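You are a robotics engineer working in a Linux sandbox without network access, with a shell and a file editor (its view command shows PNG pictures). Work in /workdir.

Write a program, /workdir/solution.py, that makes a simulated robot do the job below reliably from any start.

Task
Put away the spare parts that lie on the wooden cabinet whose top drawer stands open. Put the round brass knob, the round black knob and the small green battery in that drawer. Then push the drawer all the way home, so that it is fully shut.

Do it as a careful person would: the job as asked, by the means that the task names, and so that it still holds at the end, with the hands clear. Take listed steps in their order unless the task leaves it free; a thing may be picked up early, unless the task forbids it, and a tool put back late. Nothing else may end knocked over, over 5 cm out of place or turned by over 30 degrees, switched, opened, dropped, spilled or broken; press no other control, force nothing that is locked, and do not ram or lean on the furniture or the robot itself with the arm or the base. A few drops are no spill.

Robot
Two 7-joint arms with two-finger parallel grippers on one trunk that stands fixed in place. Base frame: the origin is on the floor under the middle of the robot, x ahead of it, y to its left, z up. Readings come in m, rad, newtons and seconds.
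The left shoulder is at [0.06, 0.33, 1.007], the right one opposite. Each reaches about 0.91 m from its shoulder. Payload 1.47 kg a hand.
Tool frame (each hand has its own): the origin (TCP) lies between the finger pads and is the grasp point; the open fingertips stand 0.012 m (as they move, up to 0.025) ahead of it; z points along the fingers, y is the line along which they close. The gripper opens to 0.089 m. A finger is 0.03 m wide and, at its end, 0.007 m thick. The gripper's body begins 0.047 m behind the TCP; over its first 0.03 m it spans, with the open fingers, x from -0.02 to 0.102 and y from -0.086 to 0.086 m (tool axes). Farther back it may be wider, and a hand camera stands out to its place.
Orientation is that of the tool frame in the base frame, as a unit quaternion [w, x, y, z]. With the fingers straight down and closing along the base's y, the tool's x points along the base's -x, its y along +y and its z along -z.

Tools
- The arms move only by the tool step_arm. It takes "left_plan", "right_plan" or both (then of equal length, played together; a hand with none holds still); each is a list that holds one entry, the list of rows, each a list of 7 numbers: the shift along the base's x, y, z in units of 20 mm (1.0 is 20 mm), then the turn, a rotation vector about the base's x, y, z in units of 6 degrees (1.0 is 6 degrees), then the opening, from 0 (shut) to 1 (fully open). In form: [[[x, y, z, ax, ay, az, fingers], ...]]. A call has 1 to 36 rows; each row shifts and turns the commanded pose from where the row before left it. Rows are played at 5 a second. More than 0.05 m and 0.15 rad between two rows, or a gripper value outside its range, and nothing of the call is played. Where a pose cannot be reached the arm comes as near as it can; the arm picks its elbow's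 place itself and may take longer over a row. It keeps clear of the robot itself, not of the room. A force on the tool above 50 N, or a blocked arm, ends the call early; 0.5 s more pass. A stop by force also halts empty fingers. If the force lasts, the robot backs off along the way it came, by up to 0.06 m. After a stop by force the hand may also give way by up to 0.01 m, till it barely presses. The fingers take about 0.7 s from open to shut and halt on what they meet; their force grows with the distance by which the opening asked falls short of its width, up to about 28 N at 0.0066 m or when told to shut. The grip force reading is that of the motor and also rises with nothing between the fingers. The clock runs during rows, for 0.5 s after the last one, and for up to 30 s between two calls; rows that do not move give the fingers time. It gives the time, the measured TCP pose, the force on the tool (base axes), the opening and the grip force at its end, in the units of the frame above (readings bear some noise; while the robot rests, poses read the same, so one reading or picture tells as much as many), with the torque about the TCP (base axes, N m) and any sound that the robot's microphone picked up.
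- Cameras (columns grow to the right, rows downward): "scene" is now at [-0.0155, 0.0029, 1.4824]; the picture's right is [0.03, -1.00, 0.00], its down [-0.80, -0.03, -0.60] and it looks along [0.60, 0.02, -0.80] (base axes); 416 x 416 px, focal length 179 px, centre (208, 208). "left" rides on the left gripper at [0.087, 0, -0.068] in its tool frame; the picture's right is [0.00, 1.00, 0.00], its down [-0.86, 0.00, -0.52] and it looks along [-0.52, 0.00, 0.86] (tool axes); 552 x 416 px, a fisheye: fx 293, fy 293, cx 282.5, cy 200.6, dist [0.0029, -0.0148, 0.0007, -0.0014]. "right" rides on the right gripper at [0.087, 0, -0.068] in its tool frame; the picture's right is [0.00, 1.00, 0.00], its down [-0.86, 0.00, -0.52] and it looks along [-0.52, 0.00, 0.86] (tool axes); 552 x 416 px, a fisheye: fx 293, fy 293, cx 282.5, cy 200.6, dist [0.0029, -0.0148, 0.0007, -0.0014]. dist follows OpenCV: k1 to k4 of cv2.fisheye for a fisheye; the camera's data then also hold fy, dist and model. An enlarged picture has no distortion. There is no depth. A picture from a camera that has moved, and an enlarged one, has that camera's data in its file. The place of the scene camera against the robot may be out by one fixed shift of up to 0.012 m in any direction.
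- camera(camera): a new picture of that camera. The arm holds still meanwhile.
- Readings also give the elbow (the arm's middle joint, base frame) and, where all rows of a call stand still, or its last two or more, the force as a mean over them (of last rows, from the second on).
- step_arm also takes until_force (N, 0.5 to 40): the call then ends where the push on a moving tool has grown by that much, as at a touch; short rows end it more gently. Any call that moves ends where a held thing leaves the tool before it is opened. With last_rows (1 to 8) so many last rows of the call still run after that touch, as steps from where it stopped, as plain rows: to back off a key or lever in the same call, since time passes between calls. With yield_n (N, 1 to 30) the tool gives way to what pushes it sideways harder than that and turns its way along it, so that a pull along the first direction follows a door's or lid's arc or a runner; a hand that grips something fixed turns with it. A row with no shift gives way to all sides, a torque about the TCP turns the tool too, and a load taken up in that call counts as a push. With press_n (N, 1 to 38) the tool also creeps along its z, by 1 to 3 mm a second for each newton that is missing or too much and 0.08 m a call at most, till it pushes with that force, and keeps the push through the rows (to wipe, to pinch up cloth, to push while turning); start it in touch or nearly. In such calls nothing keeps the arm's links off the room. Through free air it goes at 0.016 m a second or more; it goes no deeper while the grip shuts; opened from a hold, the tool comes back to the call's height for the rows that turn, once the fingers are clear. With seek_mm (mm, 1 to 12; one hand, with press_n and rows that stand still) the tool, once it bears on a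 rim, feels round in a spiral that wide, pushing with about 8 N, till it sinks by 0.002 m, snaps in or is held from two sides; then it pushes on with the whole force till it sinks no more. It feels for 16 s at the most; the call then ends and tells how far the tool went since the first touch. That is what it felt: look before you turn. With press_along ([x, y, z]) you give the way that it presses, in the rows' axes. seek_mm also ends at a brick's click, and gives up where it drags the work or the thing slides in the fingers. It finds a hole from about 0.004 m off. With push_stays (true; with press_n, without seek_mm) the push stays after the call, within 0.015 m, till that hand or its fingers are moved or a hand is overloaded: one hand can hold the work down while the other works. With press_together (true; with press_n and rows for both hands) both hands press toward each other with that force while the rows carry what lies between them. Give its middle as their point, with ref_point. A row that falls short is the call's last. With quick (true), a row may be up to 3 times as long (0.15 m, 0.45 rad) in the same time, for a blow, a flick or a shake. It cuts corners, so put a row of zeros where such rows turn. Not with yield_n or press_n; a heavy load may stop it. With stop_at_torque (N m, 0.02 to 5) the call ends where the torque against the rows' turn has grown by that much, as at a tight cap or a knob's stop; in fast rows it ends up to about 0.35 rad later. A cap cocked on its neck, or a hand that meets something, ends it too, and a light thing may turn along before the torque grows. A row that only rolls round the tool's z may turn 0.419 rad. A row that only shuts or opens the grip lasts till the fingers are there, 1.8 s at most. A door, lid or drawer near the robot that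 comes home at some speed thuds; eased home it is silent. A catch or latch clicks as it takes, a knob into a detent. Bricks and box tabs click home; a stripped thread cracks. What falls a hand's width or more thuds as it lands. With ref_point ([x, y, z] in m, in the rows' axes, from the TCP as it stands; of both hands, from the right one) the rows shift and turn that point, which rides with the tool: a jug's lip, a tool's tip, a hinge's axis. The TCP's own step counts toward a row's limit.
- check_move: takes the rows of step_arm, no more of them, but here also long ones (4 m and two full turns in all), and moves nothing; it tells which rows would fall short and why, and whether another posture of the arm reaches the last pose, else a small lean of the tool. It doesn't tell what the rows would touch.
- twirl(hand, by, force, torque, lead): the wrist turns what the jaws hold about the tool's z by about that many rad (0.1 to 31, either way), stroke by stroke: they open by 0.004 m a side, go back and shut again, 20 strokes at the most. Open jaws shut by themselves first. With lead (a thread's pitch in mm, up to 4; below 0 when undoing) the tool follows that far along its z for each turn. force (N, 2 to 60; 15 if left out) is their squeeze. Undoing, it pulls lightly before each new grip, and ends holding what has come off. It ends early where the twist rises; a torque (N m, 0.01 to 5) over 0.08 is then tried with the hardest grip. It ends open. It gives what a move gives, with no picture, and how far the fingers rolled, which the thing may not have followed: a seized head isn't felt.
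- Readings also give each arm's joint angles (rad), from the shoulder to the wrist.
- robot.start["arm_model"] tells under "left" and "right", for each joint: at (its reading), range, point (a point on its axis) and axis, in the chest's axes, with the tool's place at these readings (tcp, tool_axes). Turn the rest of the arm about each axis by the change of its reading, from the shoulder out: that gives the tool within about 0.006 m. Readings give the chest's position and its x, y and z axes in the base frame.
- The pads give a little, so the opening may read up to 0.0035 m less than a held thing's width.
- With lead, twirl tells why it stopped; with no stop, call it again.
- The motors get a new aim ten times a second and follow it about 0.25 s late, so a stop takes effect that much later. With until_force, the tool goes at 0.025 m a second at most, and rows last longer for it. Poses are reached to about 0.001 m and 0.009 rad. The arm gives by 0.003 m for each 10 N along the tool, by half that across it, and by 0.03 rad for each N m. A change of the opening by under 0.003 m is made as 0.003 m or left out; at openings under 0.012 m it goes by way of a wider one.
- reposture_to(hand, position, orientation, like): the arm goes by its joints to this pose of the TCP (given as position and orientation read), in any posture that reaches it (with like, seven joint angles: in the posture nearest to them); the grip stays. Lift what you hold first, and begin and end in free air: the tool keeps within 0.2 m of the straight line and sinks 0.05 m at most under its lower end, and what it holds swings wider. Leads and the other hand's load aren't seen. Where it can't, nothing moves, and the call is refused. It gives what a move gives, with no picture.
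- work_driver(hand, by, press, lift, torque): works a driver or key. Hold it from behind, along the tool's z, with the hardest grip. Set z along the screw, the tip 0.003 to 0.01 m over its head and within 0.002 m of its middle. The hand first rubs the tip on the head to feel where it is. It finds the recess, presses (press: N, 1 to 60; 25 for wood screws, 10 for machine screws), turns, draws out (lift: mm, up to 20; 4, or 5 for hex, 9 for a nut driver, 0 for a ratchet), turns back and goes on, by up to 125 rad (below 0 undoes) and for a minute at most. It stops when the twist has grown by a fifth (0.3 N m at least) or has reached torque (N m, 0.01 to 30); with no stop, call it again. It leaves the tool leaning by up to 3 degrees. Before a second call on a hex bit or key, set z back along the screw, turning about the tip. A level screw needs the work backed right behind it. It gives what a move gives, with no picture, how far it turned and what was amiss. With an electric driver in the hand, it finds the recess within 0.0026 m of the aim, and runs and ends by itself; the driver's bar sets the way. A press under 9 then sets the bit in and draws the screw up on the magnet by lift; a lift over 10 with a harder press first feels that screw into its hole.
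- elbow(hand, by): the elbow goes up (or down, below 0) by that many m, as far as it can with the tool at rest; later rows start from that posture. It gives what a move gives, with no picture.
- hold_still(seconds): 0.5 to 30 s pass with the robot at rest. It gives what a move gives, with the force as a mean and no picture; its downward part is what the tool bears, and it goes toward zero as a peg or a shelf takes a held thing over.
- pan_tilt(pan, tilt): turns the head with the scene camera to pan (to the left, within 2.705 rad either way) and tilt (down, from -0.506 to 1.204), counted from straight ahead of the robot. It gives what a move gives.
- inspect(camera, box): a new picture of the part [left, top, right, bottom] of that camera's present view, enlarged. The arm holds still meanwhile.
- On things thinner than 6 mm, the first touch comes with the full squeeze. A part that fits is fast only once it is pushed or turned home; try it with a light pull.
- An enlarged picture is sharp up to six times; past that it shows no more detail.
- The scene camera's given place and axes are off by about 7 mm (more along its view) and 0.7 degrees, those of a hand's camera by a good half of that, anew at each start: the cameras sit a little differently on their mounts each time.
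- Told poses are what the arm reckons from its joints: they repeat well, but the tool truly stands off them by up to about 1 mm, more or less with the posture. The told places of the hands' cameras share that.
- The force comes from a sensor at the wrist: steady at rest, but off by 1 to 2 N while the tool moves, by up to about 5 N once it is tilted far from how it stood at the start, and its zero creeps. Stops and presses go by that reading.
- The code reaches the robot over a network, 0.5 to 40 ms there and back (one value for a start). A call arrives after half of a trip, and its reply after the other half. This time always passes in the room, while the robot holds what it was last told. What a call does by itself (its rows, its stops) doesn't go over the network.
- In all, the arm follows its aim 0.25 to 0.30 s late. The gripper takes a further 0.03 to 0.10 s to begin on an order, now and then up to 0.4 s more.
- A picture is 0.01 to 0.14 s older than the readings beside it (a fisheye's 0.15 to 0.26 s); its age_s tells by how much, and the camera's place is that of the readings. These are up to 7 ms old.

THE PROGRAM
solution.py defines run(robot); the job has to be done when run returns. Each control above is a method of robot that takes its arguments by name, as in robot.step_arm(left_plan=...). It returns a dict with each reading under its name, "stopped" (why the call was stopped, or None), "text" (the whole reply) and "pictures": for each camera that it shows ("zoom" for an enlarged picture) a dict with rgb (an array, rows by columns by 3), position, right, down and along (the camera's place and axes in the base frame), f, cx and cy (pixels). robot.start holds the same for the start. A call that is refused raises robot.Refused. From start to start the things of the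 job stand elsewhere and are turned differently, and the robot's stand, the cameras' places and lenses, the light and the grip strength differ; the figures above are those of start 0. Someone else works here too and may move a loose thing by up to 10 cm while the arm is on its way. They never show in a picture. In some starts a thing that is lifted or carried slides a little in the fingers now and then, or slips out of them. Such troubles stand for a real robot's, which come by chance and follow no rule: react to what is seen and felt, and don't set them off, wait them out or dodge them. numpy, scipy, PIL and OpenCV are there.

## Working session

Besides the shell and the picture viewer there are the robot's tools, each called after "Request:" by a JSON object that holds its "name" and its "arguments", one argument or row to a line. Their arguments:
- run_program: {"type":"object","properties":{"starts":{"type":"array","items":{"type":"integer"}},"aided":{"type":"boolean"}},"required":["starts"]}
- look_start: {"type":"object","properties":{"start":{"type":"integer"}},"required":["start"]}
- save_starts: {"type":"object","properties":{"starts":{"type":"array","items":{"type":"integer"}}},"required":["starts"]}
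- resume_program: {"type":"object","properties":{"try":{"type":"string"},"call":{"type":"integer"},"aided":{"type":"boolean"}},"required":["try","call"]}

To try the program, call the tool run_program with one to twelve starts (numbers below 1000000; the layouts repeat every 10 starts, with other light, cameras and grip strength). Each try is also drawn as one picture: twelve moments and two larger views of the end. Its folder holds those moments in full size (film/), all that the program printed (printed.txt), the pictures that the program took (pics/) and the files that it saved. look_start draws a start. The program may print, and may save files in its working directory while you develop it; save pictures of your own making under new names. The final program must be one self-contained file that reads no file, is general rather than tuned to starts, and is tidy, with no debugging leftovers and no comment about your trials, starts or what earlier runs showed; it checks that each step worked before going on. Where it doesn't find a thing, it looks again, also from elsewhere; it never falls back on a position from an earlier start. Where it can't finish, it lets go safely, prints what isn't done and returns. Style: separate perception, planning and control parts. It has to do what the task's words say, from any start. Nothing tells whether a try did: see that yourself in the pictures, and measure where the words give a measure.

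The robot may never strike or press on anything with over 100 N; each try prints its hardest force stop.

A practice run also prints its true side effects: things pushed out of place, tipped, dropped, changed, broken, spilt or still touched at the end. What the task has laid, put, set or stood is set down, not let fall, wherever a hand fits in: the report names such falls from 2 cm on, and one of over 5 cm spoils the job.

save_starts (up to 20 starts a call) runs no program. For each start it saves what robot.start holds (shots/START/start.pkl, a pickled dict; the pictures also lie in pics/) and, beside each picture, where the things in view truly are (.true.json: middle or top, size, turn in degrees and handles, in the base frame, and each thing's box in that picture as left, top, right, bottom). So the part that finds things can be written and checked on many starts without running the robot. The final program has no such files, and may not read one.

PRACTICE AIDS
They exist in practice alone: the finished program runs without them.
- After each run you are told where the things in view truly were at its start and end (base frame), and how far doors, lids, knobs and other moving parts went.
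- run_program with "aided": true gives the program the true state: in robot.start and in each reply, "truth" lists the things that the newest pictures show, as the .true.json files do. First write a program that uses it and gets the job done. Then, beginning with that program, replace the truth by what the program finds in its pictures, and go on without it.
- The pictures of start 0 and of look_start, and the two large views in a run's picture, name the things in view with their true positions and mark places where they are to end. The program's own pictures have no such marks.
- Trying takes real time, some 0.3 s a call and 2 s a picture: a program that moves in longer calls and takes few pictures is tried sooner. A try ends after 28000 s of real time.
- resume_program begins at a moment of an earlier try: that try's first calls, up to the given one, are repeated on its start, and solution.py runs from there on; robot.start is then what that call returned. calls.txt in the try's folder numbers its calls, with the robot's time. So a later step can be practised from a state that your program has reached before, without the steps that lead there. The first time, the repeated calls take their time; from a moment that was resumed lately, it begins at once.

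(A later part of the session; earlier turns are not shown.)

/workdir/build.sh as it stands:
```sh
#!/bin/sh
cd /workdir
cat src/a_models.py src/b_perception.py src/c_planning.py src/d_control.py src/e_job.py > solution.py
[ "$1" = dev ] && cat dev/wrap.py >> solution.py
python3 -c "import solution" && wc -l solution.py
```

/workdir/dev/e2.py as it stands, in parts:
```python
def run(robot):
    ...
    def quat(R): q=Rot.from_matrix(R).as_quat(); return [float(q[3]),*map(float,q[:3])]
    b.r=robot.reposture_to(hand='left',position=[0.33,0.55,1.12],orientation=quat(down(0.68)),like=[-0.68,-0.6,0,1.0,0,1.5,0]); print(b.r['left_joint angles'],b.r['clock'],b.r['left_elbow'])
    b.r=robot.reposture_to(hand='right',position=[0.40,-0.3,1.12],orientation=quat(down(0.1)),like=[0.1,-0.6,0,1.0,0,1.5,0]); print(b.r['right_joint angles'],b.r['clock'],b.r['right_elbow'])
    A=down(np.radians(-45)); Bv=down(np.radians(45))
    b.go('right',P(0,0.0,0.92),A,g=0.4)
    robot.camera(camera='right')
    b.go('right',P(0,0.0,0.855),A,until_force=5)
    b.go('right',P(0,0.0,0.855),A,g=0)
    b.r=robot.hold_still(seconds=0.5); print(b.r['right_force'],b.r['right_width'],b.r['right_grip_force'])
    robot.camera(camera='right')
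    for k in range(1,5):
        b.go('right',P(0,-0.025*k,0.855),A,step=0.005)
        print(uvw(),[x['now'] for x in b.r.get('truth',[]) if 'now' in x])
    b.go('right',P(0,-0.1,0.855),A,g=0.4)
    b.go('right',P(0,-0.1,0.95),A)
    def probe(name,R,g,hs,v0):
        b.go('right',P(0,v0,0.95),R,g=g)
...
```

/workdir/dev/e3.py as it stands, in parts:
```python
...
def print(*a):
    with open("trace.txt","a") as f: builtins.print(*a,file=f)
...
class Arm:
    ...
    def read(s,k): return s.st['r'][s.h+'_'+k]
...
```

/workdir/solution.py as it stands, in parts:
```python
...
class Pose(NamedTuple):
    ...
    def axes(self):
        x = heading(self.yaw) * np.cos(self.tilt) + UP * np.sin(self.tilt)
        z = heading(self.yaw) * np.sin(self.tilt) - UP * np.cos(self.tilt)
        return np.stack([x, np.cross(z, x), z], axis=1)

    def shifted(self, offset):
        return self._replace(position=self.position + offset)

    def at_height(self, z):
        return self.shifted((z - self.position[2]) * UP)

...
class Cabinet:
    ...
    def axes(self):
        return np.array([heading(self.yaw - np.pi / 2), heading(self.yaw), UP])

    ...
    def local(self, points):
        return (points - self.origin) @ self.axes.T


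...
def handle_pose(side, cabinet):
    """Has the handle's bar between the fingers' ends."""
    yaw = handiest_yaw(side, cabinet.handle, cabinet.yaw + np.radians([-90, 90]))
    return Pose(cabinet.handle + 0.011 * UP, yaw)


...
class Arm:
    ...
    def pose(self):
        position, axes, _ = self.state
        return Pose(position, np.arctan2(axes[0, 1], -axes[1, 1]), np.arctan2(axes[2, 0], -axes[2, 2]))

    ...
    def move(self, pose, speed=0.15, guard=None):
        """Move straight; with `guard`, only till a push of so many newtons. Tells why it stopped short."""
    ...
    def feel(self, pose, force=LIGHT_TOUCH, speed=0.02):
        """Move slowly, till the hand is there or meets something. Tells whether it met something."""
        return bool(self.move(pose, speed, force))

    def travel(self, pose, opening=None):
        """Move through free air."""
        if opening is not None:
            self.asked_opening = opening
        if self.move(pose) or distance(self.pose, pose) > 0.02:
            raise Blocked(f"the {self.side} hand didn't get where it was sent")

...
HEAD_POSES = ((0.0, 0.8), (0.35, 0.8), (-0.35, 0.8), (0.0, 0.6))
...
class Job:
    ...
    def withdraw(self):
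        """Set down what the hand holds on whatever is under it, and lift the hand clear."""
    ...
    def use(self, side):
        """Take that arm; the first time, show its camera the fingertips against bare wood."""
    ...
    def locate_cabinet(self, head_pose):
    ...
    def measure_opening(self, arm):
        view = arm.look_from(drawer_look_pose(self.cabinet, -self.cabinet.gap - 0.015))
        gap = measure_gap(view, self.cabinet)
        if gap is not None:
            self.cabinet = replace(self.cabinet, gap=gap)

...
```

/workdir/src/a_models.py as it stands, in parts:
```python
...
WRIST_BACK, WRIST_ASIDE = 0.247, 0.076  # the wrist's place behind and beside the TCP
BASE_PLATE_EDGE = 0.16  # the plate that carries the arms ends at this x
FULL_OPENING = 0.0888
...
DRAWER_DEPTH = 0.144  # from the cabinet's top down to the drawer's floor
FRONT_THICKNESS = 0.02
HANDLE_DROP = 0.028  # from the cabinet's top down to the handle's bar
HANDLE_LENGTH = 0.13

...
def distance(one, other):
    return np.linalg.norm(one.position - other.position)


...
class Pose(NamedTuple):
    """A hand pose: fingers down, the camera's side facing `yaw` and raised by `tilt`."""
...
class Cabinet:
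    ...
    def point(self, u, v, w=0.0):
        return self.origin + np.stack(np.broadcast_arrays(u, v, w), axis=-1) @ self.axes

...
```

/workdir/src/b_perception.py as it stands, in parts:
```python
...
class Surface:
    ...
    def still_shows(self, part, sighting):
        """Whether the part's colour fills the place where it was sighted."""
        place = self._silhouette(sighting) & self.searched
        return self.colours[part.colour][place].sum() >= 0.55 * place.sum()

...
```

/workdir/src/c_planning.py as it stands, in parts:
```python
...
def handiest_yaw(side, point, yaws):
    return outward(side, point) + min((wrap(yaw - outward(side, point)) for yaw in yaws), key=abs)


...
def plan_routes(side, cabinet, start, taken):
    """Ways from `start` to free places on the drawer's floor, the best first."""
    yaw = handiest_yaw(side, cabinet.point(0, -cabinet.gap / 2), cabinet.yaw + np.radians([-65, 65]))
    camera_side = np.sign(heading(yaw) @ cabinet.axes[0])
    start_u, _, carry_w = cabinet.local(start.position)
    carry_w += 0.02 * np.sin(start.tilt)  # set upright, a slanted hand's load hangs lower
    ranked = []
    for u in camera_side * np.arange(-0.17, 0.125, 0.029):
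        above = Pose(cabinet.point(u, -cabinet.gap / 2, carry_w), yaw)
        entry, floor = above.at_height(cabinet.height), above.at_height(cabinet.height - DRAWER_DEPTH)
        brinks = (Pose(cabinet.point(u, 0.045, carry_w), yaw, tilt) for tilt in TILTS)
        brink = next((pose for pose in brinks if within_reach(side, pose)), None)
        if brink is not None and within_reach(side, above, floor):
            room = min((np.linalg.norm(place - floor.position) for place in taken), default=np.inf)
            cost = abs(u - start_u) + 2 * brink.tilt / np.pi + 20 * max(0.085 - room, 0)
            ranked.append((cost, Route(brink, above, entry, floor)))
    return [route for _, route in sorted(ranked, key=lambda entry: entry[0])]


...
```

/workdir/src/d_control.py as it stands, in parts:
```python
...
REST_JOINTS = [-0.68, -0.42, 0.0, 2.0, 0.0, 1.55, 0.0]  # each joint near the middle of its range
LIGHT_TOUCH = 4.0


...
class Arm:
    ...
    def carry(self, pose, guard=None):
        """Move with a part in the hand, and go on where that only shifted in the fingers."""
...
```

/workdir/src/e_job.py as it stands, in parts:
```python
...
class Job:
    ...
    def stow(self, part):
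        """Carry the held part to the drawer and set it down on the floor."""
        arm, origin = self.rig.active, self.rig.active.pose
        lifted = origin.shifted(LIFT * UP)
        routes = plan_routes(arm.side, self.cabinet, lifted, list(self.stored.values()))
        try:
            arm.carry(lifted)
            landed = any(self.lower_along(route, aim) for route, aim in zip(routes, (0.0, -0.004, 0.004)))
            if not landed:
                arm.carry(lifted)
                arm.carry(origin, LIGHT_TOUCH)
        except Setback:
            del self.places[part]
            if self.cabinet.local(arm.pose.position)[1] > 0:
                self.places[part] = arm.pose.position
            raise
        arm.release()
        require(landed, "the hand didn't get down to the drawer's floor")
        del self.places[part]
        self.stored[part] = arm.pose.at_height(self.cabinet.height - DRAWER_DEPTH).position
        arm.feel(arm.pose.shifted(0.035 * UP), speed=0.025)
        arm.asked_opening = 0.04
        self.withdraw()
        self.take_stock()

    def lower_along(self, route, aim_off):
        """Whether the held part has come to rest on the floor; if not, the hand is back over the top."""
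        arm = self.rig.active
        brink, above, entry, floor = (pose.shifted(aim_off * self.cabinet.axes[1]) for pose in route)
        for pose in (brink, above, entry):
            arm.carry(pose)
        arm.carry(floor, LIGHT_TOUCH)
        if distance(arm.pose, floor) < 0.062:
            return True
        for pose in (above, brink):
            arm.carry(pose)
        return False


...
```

```bash
cd /workdir && sed -n 1,40p runs/007_start0/calls.txt | cut -c1-120; ./build.sh && cat >> solution.py <<'E'

def run(robot):
    job = Job(robot)
    job.locate_cabinet(HEAD_POSES[0])
    c = job.cabinet
    print(c)
    arm = job.use("right")
    inward = c.axes[1]
    grip = handle_pose(arm.side, c)
    arm.travel(grip.at_height(c.height + 0.045), opening=0.03)
    arm.feel(grip)
    arm.grip(0.0)
    for k in range(1, 16):
        s = arm.move(grip.shifted(-(0.016 + k * 0.003) * inward), 0.01, 8.0)
        print(k, round(-c.local(arm.pose.position)[1] - c.handle_offset, 4), job.rig.readings["right_force"], s)
        if s: break
    arm.grip(0.03)
    job.withdraw()
    job.cabinet = replace(c, gap=0.16)
    job.measure_opening(arm)
    print(job.cabinet)
E
```

```text
1 3.5 s reposture_to
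2 7.0 s reposture_to
3 8.0 s pan_tilt
4 9.0 s hold_still
5 9.0 s camera
6 16.3 s step_arm
7 17.3 s hold_still
8 17.3 s camera
9 19.2 s step_arm
10 20.2 s hold_still
11 20.2 s camera
12 22.3 s step_arm
13 23.3 s hold_still
14 23.3 s camera
15 25.0 s step_arm
16 26.0 s hold_still
17 26.0 s camera
18 28.5 s step_arm
19 33.0 s step_arm
20 33.9 s step_arm
21 36.6 s step_arm
22 40.4 s step_arm
23 41.5 s step_arm
24 43.5 s step_arm
25 44.4 s step_arm
26 48.9 s step_arm
27 52.0 s step_arm
28 53.0 s hold_still
29 53.0 s camera
30 54.6 s step_arm
31 57.0 s reposture_to
32 57.0 s camera
33 57.0 s inspect
34 61.4 s step_arm
35 62.4 s hold_still
36 62.4 s camera
37 64.3 s step_arm
38 65.3 s hold_still
39 65.3 s camera
40 66.6 s step_arm
1269 solution.py
```

Request:
{"name": "run_program", "arguments": {
  "starts": [0],
  "aided": true
}}

```text
start 0: the program ran to its end; ended at 60 s after 36 calls; force stops 0; side effects: none; picture: runs/008_start0/film.png
truly, at the start (base frame, m): cabinet knob middle [0.612, 0.118, 0.892], turned 110.0 degrees; bar drawer cabinet top drawer middle [0.557, 0.036, 0.757], slid to 0.12 (shut 0.0, open 0.44); fresh battery middle [0.374, 0.177, 0.884], turned -60.0 degrees; black knob middle [0.662, 0.052, 0.892], turned -170.0 degrees; flat pencil middle [0.574, 0.303, 0.879], turned 135.0 degrees
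truly, at the end (base frame, m): cabinet knob middle [0.612, 0.118, 0.892], turned 110.0 degrees; bar drawer cabinet top drawer middle [0.528, 0.008, 0.757], slid to 0.1605 (shut 0.0, open 0.44); fresh battery middle [0.374, 0.177, 0.884], turned -60.0 degrees; black knob middle [0.662, 0.052, 0.892], turned -170.0 degrees; flat pencil middle [0.574, 0.303, 0.879], turned 135.0 degrees
truly, parts that move: bar drawer cabinet top drawer slides from 0 (shut) to 440 (open) mm: 120 at the start, 120 to 160.9 on the way, 160.5 at the end; bar drawer cabinet middle drawer slides from 0 (shut) to 440 (open) mm: 0 at the start, 0 to 0 on the way, 0 at the end
Cabinet(origin=array([ 0.49557814, -0.02330889,  0.87642487]), yaw=np.float64(0.7909238789079229), gap=np.float64(0.12184104584547242), handle_offset=np.float64(0.054999999999999966))
1 0.1403 [1.7, 2.3, 2.5] None
2 0.1441 [1.5, 1.9, 2.0] None
3 0.1467 [0.6, 3.8, 2.1] None
4 0.1502 [0.1, 3.5, 2.4] None
5 0.1524 [-0.2, 3.9, 4.6] None
6 0.1551 [-1.7, 4.3, 5.1] None
7 0.158 [1.8, 5.9, 3.0] None
8 0.158 [1.3, 0.8, 0.2] stopped in row 2 (right hand): the force on the tool changed by as much as was asked; the commanded pose now lies on the row's line, as far along as the tool got
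Cabinet(origin=array([ 0.49557814, -0.02330889,  0.87642487]), yaw=np.float64(0.7909238789079229), gap=np.float64(0.16257256448065843), handle_offset=np.float64(0.054999999999999966))
```

```bash
cd /workdir && python3 - <<'E'
import re
def sub(path, old, new):
    s=open(path).read(); assert s.count(old)==1,(path,old,s.count(old)); open(path,'w').write(s.replace(old,new))
sub('src/a_models.py','BASE_PLATE_EDGE = 0.16 ','BASE_PLATE_EDGE = 0.153 ')
sub('src/a_models.py','FRONT_THICKNESS = 0.02\n','FRONT_THICKNESS = 0.02\nINNER_WALL = 0.015  # the drawer\'s own front wall, lower than the front and behind it\n')
sub('src/c_planning.py','''    yaw = handiest_yaw(side, cabinet.point(0, -cabinet.gap / 2), cabinet.yaw + np.radians([-65, 65]))
''','''    middle_v = (INNER_WALL - cabinet.gap) / 2
    yaw = handiest_yaw(side, cabinet.point(0, middle_v), cabinet.yaw + np.radians([-65, 65]))
''')
sub('src/c_planning.py','Pose(cabinet.point(u, -cabinet.gap / 2, carry_w), yaw)','Pose(cabinet.point(u, middle_v, carry_w), yaw)')
sub('src/d_control.py','LIGHT_TOUCH = 4.0\n','LIGHT_TOUCH, FIRM_TOUCH = 4.0, 10.0\n')
sub('src/e_job.py','''        routes = plan_routes(arm.side, self.cabinet, lifted, list(self.stored.values()))
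        try:
            arm.carry(lifted)
            landed = any(self.lower_along(route, aim) for route, aim in zip(routes, (0.0, -0.004, 0.004)))
''','''        routes = plan_routes(arm.side, self.cabinet, lifted, list(self.stored.values()))
        hang = origin.position[2] - self.cabinet.height
        try:
            arm.carry(lifted)
            landed = any(self.lower_along(route, aim, hang) for route, aim in zip(routes, (0.0, -0.005, 0.005)))
''')
sub('src/e_job.py','''    def lower_along(self, route, aim_off):
        """Whether the held part has come to rest on the floor; if not, the hand is back over the top."""
''','''    def lower_along(self, route, aim_off, hang):
        """Whether the part, `hang` below the TCP, has come to rest on the floor; if not, it is back over the top."""
''')
sub('src/e_job.py','''        arm.carry(floor, LIGHT_TOUCH)
        if distance(arm.pose, floor) < 0.062:
            return True
''','''        # An early touch is the hand brushing the drawer, or a part that has slid down in the fingers.
        for force, slack in ((LIGHT_TOUCH, 0.008), (FIRM_TOUCH, 0.025)):
            arm.carry(floor, force)
            if distance(arm.pose, floor) < hang + slack:
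                return True
''')
E
./build.sh dev
```

```text
1327 solution.py
```

Request:
{"name": "run_program", "arguments": {
  "starts": [1,2,4,5,6,7,8,9,10,13],
  "aided": true
}}

```text
start 1: the program ran to its end; ended at 225 s after 120 calls; force stops 0; side effects: none; picture: runs/009_start1/film.png
truly, at the start (base frame, m): cabinet knob middle [0.731, -0.034, 0.892], turned 108.0 degrees; bar drawer cabinet top drawer middle [0.592, 0.072, 0.757], slid to 0.12 (shut 0.0, open 0.44); fresh battery middle [0.68, 0.366, 0.884], turned 44.0 degrees; black knob middle [0.574, 0.024, 0.892], turned -49.0 degrees
truly, at the end (base frame, m): cabinet knob middle [0.683, -0.001, 0.748], turned 68.0 degrees; bar drawer cabinet top drawer middle [0.677, 0.157, 0.757], slid to -0.0 (shut 0.0, open 0.44); fresh battery middle [0.505, 0.183, 0.74], turned -20.0 degrees; black knob middle [0.627, 0.058, 0.748], turned -39.0 degrees
truly, parts that move: bar drawer cabinet top drawer slides from 0 (shut) to 440 (open) mm: 120 at the start, -0 to 178.4 on the way, -0 at the end; bar drawer cabinet middle drawer slides from 0 (shut) to 440 (open) mm: 0 at the start, 0 to 0 on the way, 0 at the end
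The two knobs and the battery are in the drawer, and it is shut.

start 2: the program ran to its end; ended at 228 s after 134 calls; force stops 0; side effects: none; picture: runs/009_start2/film.png
truly, at the start (base frame, m): cabinet knob middle [0.648, -0.018, 0.892], turned -35.0 degrees; bar drawer cabinet top drawer middle [0.592, 0.072, 0.757], slid to 0.12 (shut 0.0, open 0.44); fresh battery middle [0.547, 0.178, 0.884], turned 25.0 degrees; black knob middle [0.547, 0.269, 0.892], turned -122.0 degrees
truly, at the end (base frame, m): cabinet knob middle [0.664, 0.019, 0.748], turned -25.0 degrees; bar drawer cabinet top drawer middle [0.677, 0.157, 0.757], slid to -0.0 (shut 0.0, open 0.44); fresh battery middle [0.522, 0.164, 0.74], turned -20.0 degrees; black knob middle [0.584, 0.1, 0.748], turned -119.0 degrees
truly, parts that move: bar drawer cabinet top drawer slides from 0 (shut) to 440 (open) mm: 120 at the start, -0 to 178.4 on the way, -0 at the end; bar drawer cabinet middle drawer slides from 0 (shut) to 440 (open) mm: 0 at the start, 0 to 0 on the way, 0 at the end
The two knobs and the battery are in the drawer, and it is shut.

start 4: the program ran to its end; ended at 210 s after 119 calls; force stops 0; side effects: none; picture: runs/009_start4/film.png
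truly, at the start (base frame, m): cabinet knob middle [0.639, -0.001, 0.892], turned 143.0 degrees; bar drawer cabinet top drawer middle [0.592, 0.072, 0.757], slid to 0.12 (shut 0.0, open 0.44); fresh battery middle [0.631, 0.122, 0.884], turned -113.0 degrees; black knob middle [0.576, 0.085, 0.892], turned 78.0 degrees
truly, at the end (base frame, m): cabinet knob middle [0.68, 0.03, 0.745], turned 140.0 degrees; bar drawer cabinet top drawer middle [0.677, 0.157, 0.757], slid to -0.0 (shut 0.0, open 0.44); fresh battery middle [0.529, 0.167, 0.74], turned 161.0 degrees; black knob middle [0.596, 0.114, 0.745], turned 86.0 degrees
truly, parts that move: bar drawer cabinet top drawer slides from 0 (shut) to 440 (open) mm: 120 at the start, -0 to 180 on the way, -0 at the end; bar drawer cabinet middle drawer slides from 0 (shut) to 440 (open) mm: 0 at the start, 0 to 0 on the way, 0 at the end
The two knobs and the battery are in the drawer, and it is shut.

start 5: the program ran to its end; ended at 227 s after 122 calls; force stops 0; side effects: none; picture: runs/009_start5/film.png
truly, at the start (base frame, m): cabinet knob middle [0.761, -0.129, 0.892], turned -162.0 degrees; bar drawer cabinet top drawer middle [0.592, 0.072, 0.757], slid to 0.12 (shut 0.0, open 0.44); fresh battery middle [0.643, 0.128, 0.884], turned 113.0 degrees; black knob middle [0.655, -0.016, 0.892], turned 22.0 degrees; flat pencil middle [0.692, 0.211, 0.879], turned 135.0 degrees
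truly, at the end (base frame, m): cabinet knob middle [0.695, 0.013, 0.745], turned 142.0 degrees; bar drawer cabinet top drawer middle [0.677, 0.157, 0.757], slid to -0.0 (shut 0.0, open 0.44); fresh battery middle [0.552, 0.145, 0.74], turned 160.0 degrees; black knob middle [0.616, 0.091, 0.745], turned -40.0 degrees
truly, parts that move: bar drawer cabinet top drawer slides from 0 (shut) to 440 (open) mm: 120 at the start, -0 to 180 on the way, -0 at the end; bar drawer cabinet middle drawer slides from 0 (shut) to 440 (open) mm: 0 at the start, 0 to 0 on the way, 0 at the end; bar cabinet drawer slides from 0 (shut) to 440 (open) mm: 0 at the start, 0 to 0 on the way, 0 at the end
The two knobs and the battery are in the drawer, and it is shut.

start 6: the program ran to its end; ended at 204 s after 116 calls; force stops 0; side effects: none; picture: runs/009_start6/film.png
truly, at the start (base frame, m): cabinet knob middle [0.546, -0.025, 0.892], turned 151.0 degrees; bar drawer cabinet top drawer middle [0.557, 0.036, 0.757], slid to 0.12 (shut 0.0, open 0.44); fresh battery middle [0.637, 0.194, 0.884], turned 84.0 degrees; black knob middle [0.67, 0.127, 0.892], turned -42.0 degrees
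truly, at the end (base frame, m): cabinet knob middle [0.597, 0.026, 0.745], turned 120.0 degrees; bar drawer cabinet top drawer middle [0.642, 0.121, 0.757], slid to -0.0 (shut 0.0, open 0.44); fresh battery middle [0.446, 0.167, 0.74], turned 71.0 degrees; black knob middle [0.534, 0.092, 0.745], turned -46.0 degrees
truly, parts that move: bar drawer cabinet top drawer slides from 0 (shut) to 440 (open) mm: 120 at the start, -0 to 160.3 on the way, -0 at the end; bar drawer cabinet middle drawer slides from 0 (shut) to 440 (open) mm: 0 at the start, 0 to 0 on the way, 0 at the end
The two knobs and the battery are in the drawer, and it is shut.

start 7: the program ran to its end; ended at 221 s after 116 calls; force stops 0; side effects: none; picture: runs/009_start7/film.png
truly, at the start (base frame, m): cabinet knob middle [0.685, 0.011, 0.892], turned 117.0 degrees; bar drawer cabinet top drawer middle [0.592, 0.072, 0.757], slid to 0.12 (shut 0.0, open 0.44); fresh battery middle [0.712, 0.484, 0.884], turned -108.0 degrees; black knob middle [0.716, 0.285, 0.892], turned 67.0 degrees; flat pencil middle [0.823, 0.342, 0.879], turned 135.0 degrees
truly, at the end (base frame, m): cabinet knob middle [0.678, 0.034, 0.745], turned 134.0 degrees; bar drawer cabinet top drawer middle [0.677, 0.157, 0.757], slid to -0.0 (shut 0.0, open 0.44); fresh battery middle [0.487, 0.208, 0.74], turned 160.0 degrees; black knob middle [0.577, 0.134, 0.745], turned 48.0 degrees
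truly, parts that move: bar drawer cabinet top drawer slides from 0 (shut) to 440 (open) mm: 120 at the start, -0 to 179.1 on the way, -0 at the end; bar drawer cabinet middle drawer slides from 0 (shut) to 440 (open) mm: 0 at the start, 0 to 0 on the way, 0 at the end
The two knobs and the battery are in the drawer, and it is shut.

start 8: the program ran to its end; ended at 219 s after 119 calls; force stops 0; side effects: none; picture: runs/009_start8/film.png
truly, at the start (base frame, m): cabinet knob middle [0.803, 0.12, 0.892], turned -139.0 degrees; bar drawer cabinet top drawer middle [0.628, 0.107, 0.757], slid to 0.12 (shut 0.0, open 0.44); fresh battery middle [0.476, 0.299, 0.884], turned 113.0 degrees; black knob middle [0.712, 0.224, 0.892], turned 0.0 degrees; flat pencil middle [0.677, 0.341, 0.879], turned 135.0 degrees
truly, at the end (base frame, m): cabinet knob middle [0.69, 0.074, 0.745], turned -124.0 degrees; bar drawer cabinet top drawer middle [0.712, 0.192, 0.757], slid to -0.0 (shut 0.0, open 0.44); fresh battery middle [0.524, 0.241, 0.74], turned 160.0 degrees; black knob middle [0.624, 0.135, 0.748], turned -50.0 degrees
truly, parts that move: bar drawer cabinet top drawer slides from 0 (shut) to 440 (open) mm: 120 at the start, -0 to 179.4 on the way, -0 at the end; bar drawer cabinet middle drawer slides from 0 (shut) to 440 (open) mm: 0 at the start, 0 to 0 on the way, 0 at the end
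The two knobs and the battery are in the drawer, and it is shut.

start 9: the program ran to its end; ended at 224 s after 128 calls; force stops 0; side effects: none; picture: runs/009_start9/film.png
truly, at the start (base frame, m): cabinet knob middle [0.652, -0.107, 0.892], turned -32.0 degrees; bar drawer cabinet top drawer middle [0.592, 0.001, 0.757], slid to 0.12 (shut 0.0, open 0.44); fresh battery middle [0.615, 0.092, 0.884], turned 79.0 degrees; black knob middle [0.595, 0.01, 0.892], turned 20.0 degrees; flat pencil middle [0.746, 0.131, 0.879], turned 135.0 degrees
truly, at the end (base frame, m): cabinet knob middle [0.603, -0.05, 0.745], turned -17.0 degrees; bar drawer cabinet top drawer middle [0.677, 0.086, 0.757], slid to -0.0 (shut 0.0, open 0.44); fresh battery middle [0.529, 0.096, 0.74], turned 160.0 degrees; black knob middle [0.598, 0.041, 0.745], turned 84.0 degrees
truly, parts that move: bar drawer cabinet top drawer slides from 0 (shut) to 440 (open) mm: 120 at the start, -0 to 177.9 on the way, -0 at the end; bar drawer cabinet middle drawer slides from 0 (shut) to 440 (open) mm: 0 at the start, 0 to 0 on the way, 0 at the end
The two knobs and the battery are in the drawer, and it is shut.

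start 10: the program ran to its end; ended at 216 s after 119 calls; force stops 0; side effects: none; picture: runs/009_start10/film.png
truly, at the start (base frame, m): cabinet knob middle [0.612, 0.118, 0.892], turned 110.0 degrees; bar drawer cabinet top drawer middle [0.557, 0.036, 0.757], slid to 0.12 (shut 0.0, open 0.44); fresh battery middle [0.374, 0.177, 0.884], turned -60.0 degrees; black knob middle [0.662, 0.052, 0.892], turned -170.0 degrees; flat pencil middle [0.574, 0.303, 0.879], turned 135.0 degrees
truly, at the end (base frame, m): cabinet knob middle [0.543, 0.056, 0.748], turned 111.0 degrees; bar drawer cabinet top drawer middle [0.642, 0.121, 0.757], slid to -0.0 (shut 0.0, open 0.44); fresh battery middle [0.441, 0.161, 0.74], turned -20.0 degrees; black knob middle [0.604, -0.006, 0.748], turned -171.0 degrees; flat pencil middle [0.574, 0.303, 0.879], turned 135.0 degrees
truly, parts that move: bar drawer cabinet top drawer slides from 0 (shut) to 440 (open) mm: 120 at the start, -0 to 156.7 on the way, -0 at the end; bar drawer cabinet middle drawer slides from 0 (shut) to 440 (open) mm: 0 at the start, 0 to 0 on the way, 0 at the end
The two knobs and the battery are in the drawer, and it is shut.

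start 13: the program ran to its end; ended at 240 s after 143 calls; force stops 0; side effects: none; picture: runs/009_start13/film.png
truly, at the start (base frame, m): cabinet knob middle [0.81, 0.163, 0.892], turned 65.0 degrees; bar drawer cabinet top drawer middle [0.663, 0.072, 0.757], slid to 0.12 (shut 0.0, open 0.44); fresh battery middle [0.689, 0.389, 0.884], turned -70.0 degrees; black knob middle [0.6, 0.078, 0.892], turned 163.0 degrees; flat pencil middle [0.731, 0.287, 0.879], turned 135.0 degrees
truly, at the end (base frame, m): cabinet knob middle [0.685, 0.068, 0.745], turned 67.0 degrees; bar drawer cabinet top drawer middle [0.748, 0.157, 0.757], slid to -0.0 (shut 0.0, open 0.44); fresh battery middle [0.561, 0.213, 0.74], turned -21.0 degrees; black knob middle [0.701, 0.179, 0.748], turned 95.0 degrees
truly, parts that move: bar drawer cabinet top drawer slides from 0 (shut) to 440 (open) mm: 120 at the start, -0 to 181.5 on the way, -0 at the end; bar drawer cabinet middle drawer slides from 0 (shut) to 440 (open) mm: 0 at the start, 0 to 0 on the way, 0 at the end
The two knobs and the battery are in the drawer, and it is shut.
```

```bash
cd /workdir && cat > dev/brief.sh <<'E'
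#!/bin/sh
# brief.sh RUN : the notable lines of each trace
for d in runs/$1_*; do echo "=== $d $(tail -1 $d/printed.txt | cut -c1-80)"; grep -E "^> (recover|stow|shut|take_stock 0.9)|left the tool|thud|measure_slit|still_shows.*False|choose_grasp|measure_gap -> None" $d/trace.txt | sed -E 's/ q \[[^]]*\]//; s/S\((st.) \[[^]]*\] (yaw[-0-9]*) (q[0-9.]*)\)/\1 \3/; s/G\((left|right) P\(\[[^]]*\]/\1/' | cut -c1-190; done
E
chmod +x dev/brief.sh; dev/brief.sh 009
```

```text
=== runs/009_start1 The two knobs and the battery are in the drawer, and it is shut.
  = choose_grasp black knob st0 q0.94 -> left y-30 t0) w0.032 o0.060)
> stow black knob
  = choose_grasp brass knob st0 q0.97 -> right y20 t15) w0.032 o0.060)
> stow brass knob
  = choose_grasp green battery st0 q0.96 -> left y43 t0) w0.026 o0.054)
> stow green battery
> shut_drawer 20.0000
  = measure_slit -> 0.0025
=== runs/009_start10 The two knobs and the battery are in the drawer, and it is shut.
  = choose_grasp green battery st0 q0.96 -> left y-60 t0) w0.026 o0.054)
> stow green battery
  = choose_grasp black knob st0 q0.93 -> left y-20 t0) w0.032 o0.060)
> stow black knob
  = choose_grasp brass knob st0 q0.96 -> left y-20 t0) w0.032 o0.060)
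> stow brass knob
> shut_drawer 20.0000
  = measure_slit -> 0.0010
=== runs/009_start13 The two knobs and the battery are in the drawer, and it is shut.
  = choose_grasp black knob st1 q0.93 -> left y-20 t0) w0.014 o0.054)
  = choose_grasp black knob st0 q0.92 -> left y-20 t0) w0.032 o0.060)
> stow black knob
   86.5 step_ l n4 g P([0.5056, -0.009, 0.877] y-20 t0) w 0.0 F [-0.2, 0.1, -0.1] stopped in row 4 (left hand): the held thing left the tool; the commanded p thud
> recover it slipped out of the fingers
  = choose_grasp brass knob st0 q0.96 -> left y-20 t20) w0.032 o0.060)
> stow brass knob
   107.4 step_ l n3 g P([0.8068, 0.1637, 0.9471] y-20 t20) w 0.0052 F [-0.5, -0.1, 0.8] stopped in row 3 (left hand): the held thing left the tool; the commanded p 
> recover it slipped out of the fingers
  = choose_grasp brass knob st0 q0.96 -> left y-20 t25) w0.032 o0.060)
> stow brass knob
   120.5 step_ l n11 g P([0.8001, 0.1565, 0.9483] y-20 t24) w 0.0 F [-0.2, -0.3, 0.5] stopped in row 1 (left hand): the held thing left the tool; the commanded p 
> recover it slipped out of the fingers
  = choose_grasp brass knob st2 q0.90 -> left y-21 t25) w0.032 o0.060)
> stow brass knob
  = choose_grasp green battery st0 q0.95 -> left y-69 t0) w0.026 o0.054)
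> stow green battery
> shut_drawer 20.0000
  = measure_slit -> 0.0015
=== runs/009_start2 The two knobs and the battery are in the drawer, and it is shut.
  = choose_grasp brass knob st0 q0.96 [] -> left y-30 t5) w0.032 o0.060)
> stow brass knob
  = choose_grasp green battery st0 q0.93 -> left y26 t0) w0.026 o0.054)
> stow green battery
  = choose_grasp black knob st0 q0.89 [] -> left y-10 t0) w0.032 o0.060)
> recover it has gone from under the hand
> take_stock 0.9000
  = choose_grasp black knob st0 q0.88 [] -> left y-20 t0) w0.032 o0.060)
> stow black knob
   184.0 step_ l n36 g4.0 P([0.4562, -0.0255, 0.858] y-20 t0) w 0.0 F [-0.3, -0.2, -0.1] stopped in row 5 (left hand): the held thing left the tool; the commanded p thud
> recover it slipped out of the fingers
> shut_drawer 20.0000
  = measure_slit -> 0.0020
=== runs/009_start4 The two knobs and the battery are in the drawer, and it is shut.
  = choose_grasp brass knob st0 q0.96 -> left y-30 t0) w0.032 o0.060)
> stow brass knob
  = choose_grasp black knob st0 q0.92 -> left y-10 t0) w0.032 o0.060)
> stow black knob
   125.4 step_ l n4 g P([0.4559, -0.0272, 0.8756] y-20 t0) w 0.0 F [0.0, -0.2, 0.1] stopped in row 4 (left hand): the held thing left the tool; the commanded p thud
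> recover it slipped out of the fingers
  = choose_grasp green battery st0 q0.96 -> left y66 t0) w0.026 o0.054)
> stow green battery
> shut_drawer 20.0000
  = measure_slit -> 0.0020
=== runs/009_start5 The two knobs and the battery are in the drawer, and it is shut.
  = choose_grasp brass knob st0 q0.97 -> right y20 t15) w0.032 o0.060)
> stow brass knob
  = choose_grasp black knob st0 q0.90 -> right y30 t0) w0.032 o0.060)
> stow black knob
  = choose_grasp green battery st0 q0.95 -> left y-66 t0) w0.026 o0.054)
> stow green battery
> shut_drawer 20.0000
  = measure_slit -> 0.0020
=== runs/009_start6 The two knobs and the battery are in the drawer, and it is shut.
  = choose_grasp brass knob st0 q0.95 -> right y30 t0) w0.032 o0.060)
> stow brass knob
   77.4 step_ r n6 g P([0.4691, -0.0985, 0.9436] y-20 t-0) w 0.0 F [0.5, 0.1, -0.3] stopped in row 6 (right hand): the held thing left the tool; the commanded  thud
> recover it slipped out of the fingers
  = choose_grasp black knob st1 q0.92 -> left y-10 t0) w0.014 o0.054)
  = choose_grasp black knob st0 q0.85 -> left y-10 t0) w0.032 o0.060)
> stow black knob
   116.8 step_ l n36 g4.0 P([0.4082, -0.0366, 0.7929] y-21 t-0) w 0.0 F [0.0, -0.2, 0.0] stopped in row 21 (left hand): the held thing left the tool; the commanded  
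> recover it slipped out of the fingers
  = choose_grasp green battery st0 q0.95 -> left y-6 t0) w0.048 o0.076)
> stow green battery
> shut_drawer 20.0000
  = measure_slit -> 0.0020
=== runs/009_start7 The two knobs and the battery are in the drawer, and it is shut.
  = choose_grasp brass knob st0 q0.96 -> left y-30 t5) w0.032 o0.060)
> stow brass knob
  = choose_grasp black knob st0 q0.92 -> left y-0 t0) w0.032 o0.060)
> stow black knob
  = choose_grasp green battery st0 q0.95 -> left y73 t0) w0.026 o0.054)
> stow green battery
> shut_drawer 20.0000
  = measure_slit -> 0.0030
=== runs/009_start8 The two knobs and the battery are in the drawer, and it is shut.
  = choose_grasp green battery st0 q0.95 -> left y-67 t0) w0.026 o0.054)
> stow green battery
  = choose_grasp brass knob st0 q0.96 -> left y-20 t25) w0.032 o0.060)
> stow brass knob
  = choose_grasp black knob st0 q0.93 -> left y30 t0) w0.032 o0.060)
> stow black knob
> shut_drawer 20.0000
  = measure_slit -> 0.0020
=== runs/009_start9 The two knobs and the battery are in the drawer, and it is shut.
  = choose_grasp brass knob st0 q0.97 -> right y20 t0) w0.032 o0.060)
> recover it has moved
  = choose_grasp brass knob st2 q0.89 -> right y-58 t0) w0.032 o0.060)
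> stow brass knob
   90.1 step_ r n4 g P([0.5625, -0.1991, 0.8782] y-20 t0) w 0.0 F [0.3, -0.1, 0.4] stopped in row 4 (right hand): the held thing left the tool; the commanded  thud
> recover it slipped out of the fingers
  = choose_grasp black knob st0 q0.91 -> left y-60 t0) w0.032 o0.060)
> stow black knob
  = choose_grasp green battery st0 q0.95 -> left y-101 t0) w0.026 o0.054)
> stow green battery
> shut_drawer 20.0000
  = measure_slit -> 0.0025
```

```bash
cd /workdir && for s in 13 2 4 6 9; do echo "== $s"; grep -B9 -A1 "left the tool" runs/009_start$s/trace.txt | grep -E "step_|stow" | sed -E 's/ q \[[^]]*\]//' | cut -c1-150; done
```

```text
== 13
   78.8 step_ l n13 g4.0 P([0.6005, 0.0777, 0.9046] y-20 t0) w 0.06 F [0.0, 0.0, 0.1]  
   81.1 step_ l n1 g P([0.6005, 0.0777, 0.905] y-20 t0) w 0.0316 F [-0.3, 0.0, 0.1]  
> stow black knob
   82.3 step_ l n3 g P([0.5998, 0.0774, 0.9446] y-20 t0) w 0.0316 F [-0.2, 0.0, -0.6]  
   83.1 step_ l n1 g P([0.5966, 0.0829, 0.9455] y-20 t0) w 0.0316 F [-0.1, 0.0, -0.5]  
   85.1 step_ l n7 g P([0.5049, -0.0076, 0.9443] y-20 t0) w 0.0316 F [-0.2, 0.1, -0.6]  
   86.5 step_ l n4 g P([0.5056, -0.009, 0.877] y-20 t0) w 0.0 F [-0.2, 0.1, -0.1] stopped in row 4 (left hand): the held thing left the tool; the comm
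   103.2 step_ l n14 g4.0 P([0.8072, 0.1631, 0.9076] y-20 t20) w 0.06 F [-0.2, -0.4, 0.3]  
   106.1 step_ l n1 g P([0.8071, 0.1632, 0.9074] y-20 t20) w 0.0316 F [-0.6, -0.4, 0.6]  
> stow brass knob
   107.4 step_ l n3 g P([0.8068, 0.1637, 0.9471] y-20 t20) w 0.0052 F [-0.5, -0.1, 0.8] stopped in row 3 (left hand): the held thing left the tool; th
   108.2 step_ l n1 g P([0.8067, 0.1637, 0.947] y-20 t20) w 0.0 F [-0.3, -0.4, 0.6]  
   116.2 step_ l n14 g4.0 P([0.8078, 0.163, 0.9081] y-20 t25) w 0.06 F [-0.3, -0.5, 0.8]  
   118.5 step_ l n1 g P([0.8078, 0.1626, 0.9084] y-20 t25) w 0.0312 F [-0.4, -0.2, 2.1]  
> stow brass knob
   119.7 step_ l n3 g P([0.8071, 0.1627, 0.9476] y-20 t25) w 0.0312 F [-0.4, -0.4, 0.3]  
   120.5 step_ l n11 g P([0.8001, 0.1565, 0.9483] y-20 t24) w 0.0 F [-0.2, -0.3, 0.5] stopped in row 1 (left hand): the held thing left the tool; the 
== 2
   175.9 step_ l n1 g P([0.4875, 0.2023, 0.9028] y-20 t-0) w 0.0312 F [-0.3, -0.2, 0.1]  
> stow black knob
   177.1 step_ l n3 g P([0.4865, 0.2026, 0.943] y-20 t-0) w 0.0312 F [-0.2, 0.0, -0.7]  
   179.3 step_ l n8 g P([0.5471, 0.0644, 0.9424] y-20 t0) w 0.0312 F [-0.4, 0.0, -0.6]  
   181.2 step_ l n7 g P([0.4561, -0.0267, 0.9423] y-20 t0) w 0.0312 F [-0.5, 0.1, -1.1]  
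   182.6 step_ l n4 g P([0.4557, -0.0263, 0.8766] y-20 t-0) w 0.0312 F [-0.4, -0.2, -0.6]  
   184.0 step_ l n36 g4.0 P([0.4562, -0.0255, 0.858] y-20 t0) w 0.0 F [-0.3, -0.2, -0.1] stopped in row 5 (left hand): the held thing left the tool; t
== 4
   116.9 step_ l n13 g4.0 P([0.5744, 0.0862, 0.9036] y-10 t-0) w 0.0605 F [-0.4, -0.2, -0.2]  
   119.7 step_ l n1 g P([0.5746, 0.0859, 0.9041] y-10 t-0) w 0.0316 F [-0.4, -0.2, -0.1]  
> stow black knob
   121.0 step_ l n3 g P([0.5743, 0.0862, 0.9443] y-10 t0) w 0.0316 F [-0.2, -0.3, -0.6]  
   122.0 step_ l n2 g P([0.5456, 0.0634, 0.9437] y-20 t-0) w 0.0316 F [-0.4, -0.6, -0.4]  
   124.0 step_ l n7 g P([0.4549, -0.0273, 0.9443] y-20 t0) w 0.0316 F [-0.1, 0.1, -0.7]  
   125.4 step_ l n4 g P([0.4559, -0.0272, 0.8756] y-20 t0) w 0.0 F [0.0, -0.2, 0.1] stopped in row 4 (left hand): the held thing left the tool; the co
== 6
   69.6 step_ r n13 g4.0 P([0.5433, -0.0275, 0.9038] y30 t-0) w 0.0599 F [0.5, 0.3, 0.0]  
   72.2 step_ r n1 g P([0.5433, -0.0275, 0.9041] y30 t-0) w 0.0317 F [0.5, -0.4, 0.2]  
> stow brass knob
   73.5 step_ r n3 g P([0.5433, -0.0275, 0.9434] y30 t0) w 0.0317 F [0.4, -0.2, -0.4]  
   75.5 step_ r n7 g P([0.554, -0.0149, 0.9442] y-20 t-0) w 0.0317 F [0.4, -0.1, -0.5]  
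   77.4 step_ r n6 g P([0.4691, -0.0985, 0.9436] y-20 t-0) w 0.0 F [0.5, 0.1, -0.3] stopped in row 6 (right hand): the held thing left the tool; the c
   105.3 step_ l n1 g P([0.671, 0.1274, 0.9046] y-10 t-0) w 0.0317 F [-0.2, 0.1, 0.4]  
> stow black knob
   106.5 step_ l n3 g P([0.6713, 0.1276, 0.9447] y-10 t0) w 0.0317 F [0.1, 0.2, -0.4]  
   109.0 step_ l n10 g P([0.4935, 0.0471, 0.9439] y-20 t-0) w 0.0317 F [0.2, 0.2, -0.4]  
   110.8 step_ l n6 g P([0.4081, -0.0368, 0.9452] y-21 t0) w 0.0317 F [0.3, 0.2, -0.5]  
   112.2 step_ l n4 g P([0.4079, -0.036, 0.8758] y-21 t0) w 0.0317 F [0.1, 0.1, -0.2]  
   116.8 step_ l n36 g4.0 P([0.4082, -0.0366, 0.7929] y-21 t-0) w 0.0 F [0.0, -0.2, 0.0] stopped in row 21 (left hand): the held thing left the tool; 
== 9
   80.5 step_ r n13 g4.0 P([0.7008, -0.1802, 0.9043] y-60 t-0) w 0.06 F [0.2, -0.3, 0.2]  
   83.2 step_ r n1 g P([0.7009, -0.1803, 0.9043] y-60 t-0) w 0.0316 F [0.2, -0.2, 0.1]  
> stow brass knob
   84.4 step_ r n3 g P([0.7009, -0.1802, 0.9435] y-60 t-0) w 0.0316 F [0.0, 0.0, -0.8]  
   86.1 step_ r n6 g P([0.6505, -0.1091, 0.945] y-19 t0) w 0.0316 F [0.1, -0.3, -0.7]  
   88.8 step_ r n7 g P([0.5619, -0.1987, 0.9434] y-20 t-0) w 0.0316 F [0.2, 0.0, -0.4]  
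   90.1 step_ r n4 g P([0.5625, -0.1991, 0.8782] y-20 t0) w 0.0 F [0.3, -0.1, 0.4] stopped in row 4 (right hand): the held thing left the tool; the co
```

```bash
cd /workdir && grep -A40 "look_for black" runs/009_start2/trace.txt | sed -E 's/ q \[[^]]*\]//' | cut -c1-190 | sed -n 1,50p; echo; grep -A16 "look_for green" runs/009_start6/trace.txt | cut -c1-330
```

```text
> look_for black knob [0.5381, 0.2883, 0.876]
   145.0 step_ l n11 g P([0.4973, 0.2917, 0.9842] y-5 t30) w 0.0883 F [-0.6, -0.8, 0.3]  
   picture 16 left cabin[0.537, -0.108, 0.748] fresh[0.394, 0.035, 0.74] black[0.547, 0.269, 0.892]
  = mount_shift_from_fingertips -> [-0.0032, 0.0, -0.0007]
  = find black knob -> S(st0 [0.5458, 0.2706, 0.876] yaw0 q0.89)
> pick_up black knob S(st0 [0.5458, 0.2706, 0.876] yaw0 q0.89) []
> hover_over black knob S(st0 [0.5458, 0.2706, 0.876] yaw0 q0.89) []
   check every row is in reach
  = choose_grasp black knob S(st0 [0.5458, 0.2706, 0.876] yaw0 q0.89) [] -> G(left P([0.5458, 0.2706, 0.9036] y-10 t0) w0.032 o0.060)
   147.9 step_ l n5 g P([0.5467, 0.2701, 0.9536] y-10 t0) w 0.0605 F [-0.4, -0.5, 0.1]  
   picture 17 left cabin[0.537, -0.108, 0.748] fresh[0.394, 0.035, 0.74] black[0.489, 0.202, 0.892]
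  = mount_shift_from_fingertips -> None
  = find black knob -> None
> recover it has gone from under the hand
> look_for black knob [0.5458, 0.2706, 0.876]
   150.6 step_ l n5 g P([0.5044, 0.2753, 0.9839] y-7 t30) w 0.0888 F [-0.6, -1.0, -0.3]  
   picture 18 left cabin[0.537, -0.108, 0.748] fresh[0.394, 0.035, 0.74] black[0.489, 0.202, 0.892]
  = mount_shift_from_fingertips -> None
  = find black knob -> None
> take_stock 0.5000
   154.7 step_ l n11 g P([0.4388, -0.0208, 1.014] y-43 t30) w 0.0888 F [-0.6, -1.1, -0.1]  
   picture 19 left cabin[0.537, -0.108, 0.748] fresh[0.394, 0.035, 0.74] black[0.489, 0.202, 0.892]
  = mount_shift_from_fingertips -> None
  = find brass knob -> S(st0 [0.5373, -0.1052, 0.732] yaw0 q0.91)
  = find black knob -> None
  = find green battery -> S(st0 [0.3944, 0.0361, 0.732] yaw161 q0.93)
> take_stock 0.9000
   157.1 step_ l n3 g P([0.3916, -0.0689, 1.0139] y-50 t30) w 0.0888 F [-0.7, -1.3, -0.5]  
   picture 20 left cabin[0.537, -0.108, 0.748] fresh[0.394, 0.035, 0.74] black[0.489, 0.202, 0.892]
  = mount_shift_from_fingertips -> None
  = find brass knob -> S(st0 [0.5374, -0.1063, 0.732] yaw0 q0.91)
  = find black knob -> None
  = find green battery -> S(st0 [0.3943, 0.0361, 0.732] yaw161 q0.94)
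> survey
   159.9 step_ l n5 g P([0.3287, 0.0078, 1.0665] y-50 t0) w 0.0888 F [-0.6, -0.3, 0.2]  
   162.3 repos l n0 g P([0.3309, 0.5489, 1.1201] y39 t0) w 0.0888 F [-0.1, -0.2, 0.1]  
   picture 21 scene cabin[0.537, -0.108, 0.748] fresh[0.394, 0.035, 0.74] black[0.489, 0.202, 0.892]
   picture 22 scene cabin[0.537, -0.108, 0.748] fresh[0.394, 0.035, 0.74] black[0.489, 0.202, 0.892]
  = find brass knob -> None
  = find black knob -> S(st0 [0.4799, 0.219, 0.876] yaw0 q0.88)
  = find green battery -> None
> look_for black knob [0.4799, 0.219, 0.876]
   166.5 step_ l n13 g P([0.4399, 0.2304, 0.9838] y-15 t30) w 0.0888 F [-1.1, -1.2, -0.1]  
   picture 23 left cabin[0.537, -0.108, 0.748] fresh[0.394, 0.035, 0.74] black[0.489, 0.202, 0.892]
  = mount_shift_from_fingertips -> None
  = find black knob -> S(st0 [0.4889, 0.2034, 0.876] yaw0 q0.88)
> pick_up black knob S(st0 [0.4889, 0.2034, 0.876] yaw0 q0.88) []
> hover_over black knob S(st0 [0.4889, 0.2034, 0.876] yaw0 q0.88) []
   check every row is in reach
  = choose_grasp black knob S(st0 [0.4889, 0.2034, 0.876] yaw0 q0.88) [] -> G(left P([0.4889, 0.2034, 0.9036] y-20 t0) w0.032 o0.060)

> look_for green battery [0.6369, 0.1878, 0.876]
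   129.8 step_ l n11 g P([0.5963, 0.1975, 0.9833] y-14 t30) w 0.0887 F [0.3, 0.5, 0.0] q [-0.1, -0.0, 0.4, 2.3, 0.0, 0.4, -0.0]  
   picture 17 left cabin[0.469, -0.101, 0.748] fresh[0.637, 0.194, 0.884] black[0.407, -0.036, 0.748]
  = mount_shift_from_fingertips -> [0.0019, 0.0007, 0.0009]
  = find green battery -> S(st0 [0.6364, 0.1948, 0.8764] yaw84 q0.95)
> pick_up green battery S(st0 [0.6364, 0.1948, 0.8764] yaw84 q0.95) arr(425, 3)
> hover_over green battery S(st0 [0.6364, 0.1948, 0.8764] yaw84 q0.95) arr(425, 3)
   check every row is in reach
  = choose_grasp green battery S(st0 [0.6364, 0.1948, 0.8764] yaw84 q0.95) -> G(left P([0.6364, 0.1948, 0.9023] y-6 t0) w0.048 o0.076)
   132.8 step_ l n5 g P([0.6364, 0.1946, 0.952] y-6 t-0) w 0.076 F [0.1, 0.3, 0.0] q [-0.1, 0.5, 0.4, 1.5, -0.2, 1.2, 0.2]  
   picture 18 left cabin[0.469, -0.101, 0.748] fresh[0.637, 0.194, 0.884] black[0.407, -0.036, 0.748]
  = mount_shift_from_fingertips -> [0.0017, 0.0006, 0.0003]
  = find green battery -> S(st0 [0.6369, 0.1946, 0.8764] yaw80 q0.87)
   137.3 step_ l n13 g4.0 P([0.6366, 0.194, 0.9019] y-10 t-0) w 0.076 F [0.1, 0.2, 0.3] q [-0.1, 0.5, 0.4, 1.6, -0.2, 1.1, 0.2]  
   picture 19 left cabin[0.469, -0.101, 0.748] fresh[0.637, 0.194, 0.884] black[0.407, -0.036, 0.748]
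  = mount_shift_from_fingertips -> [0.0015, 0.001, 0.0002]
  = still_shows green battery S(st0 [0.6369, 0.1946, 0.8764] yaw80 q0.87) -> True
```

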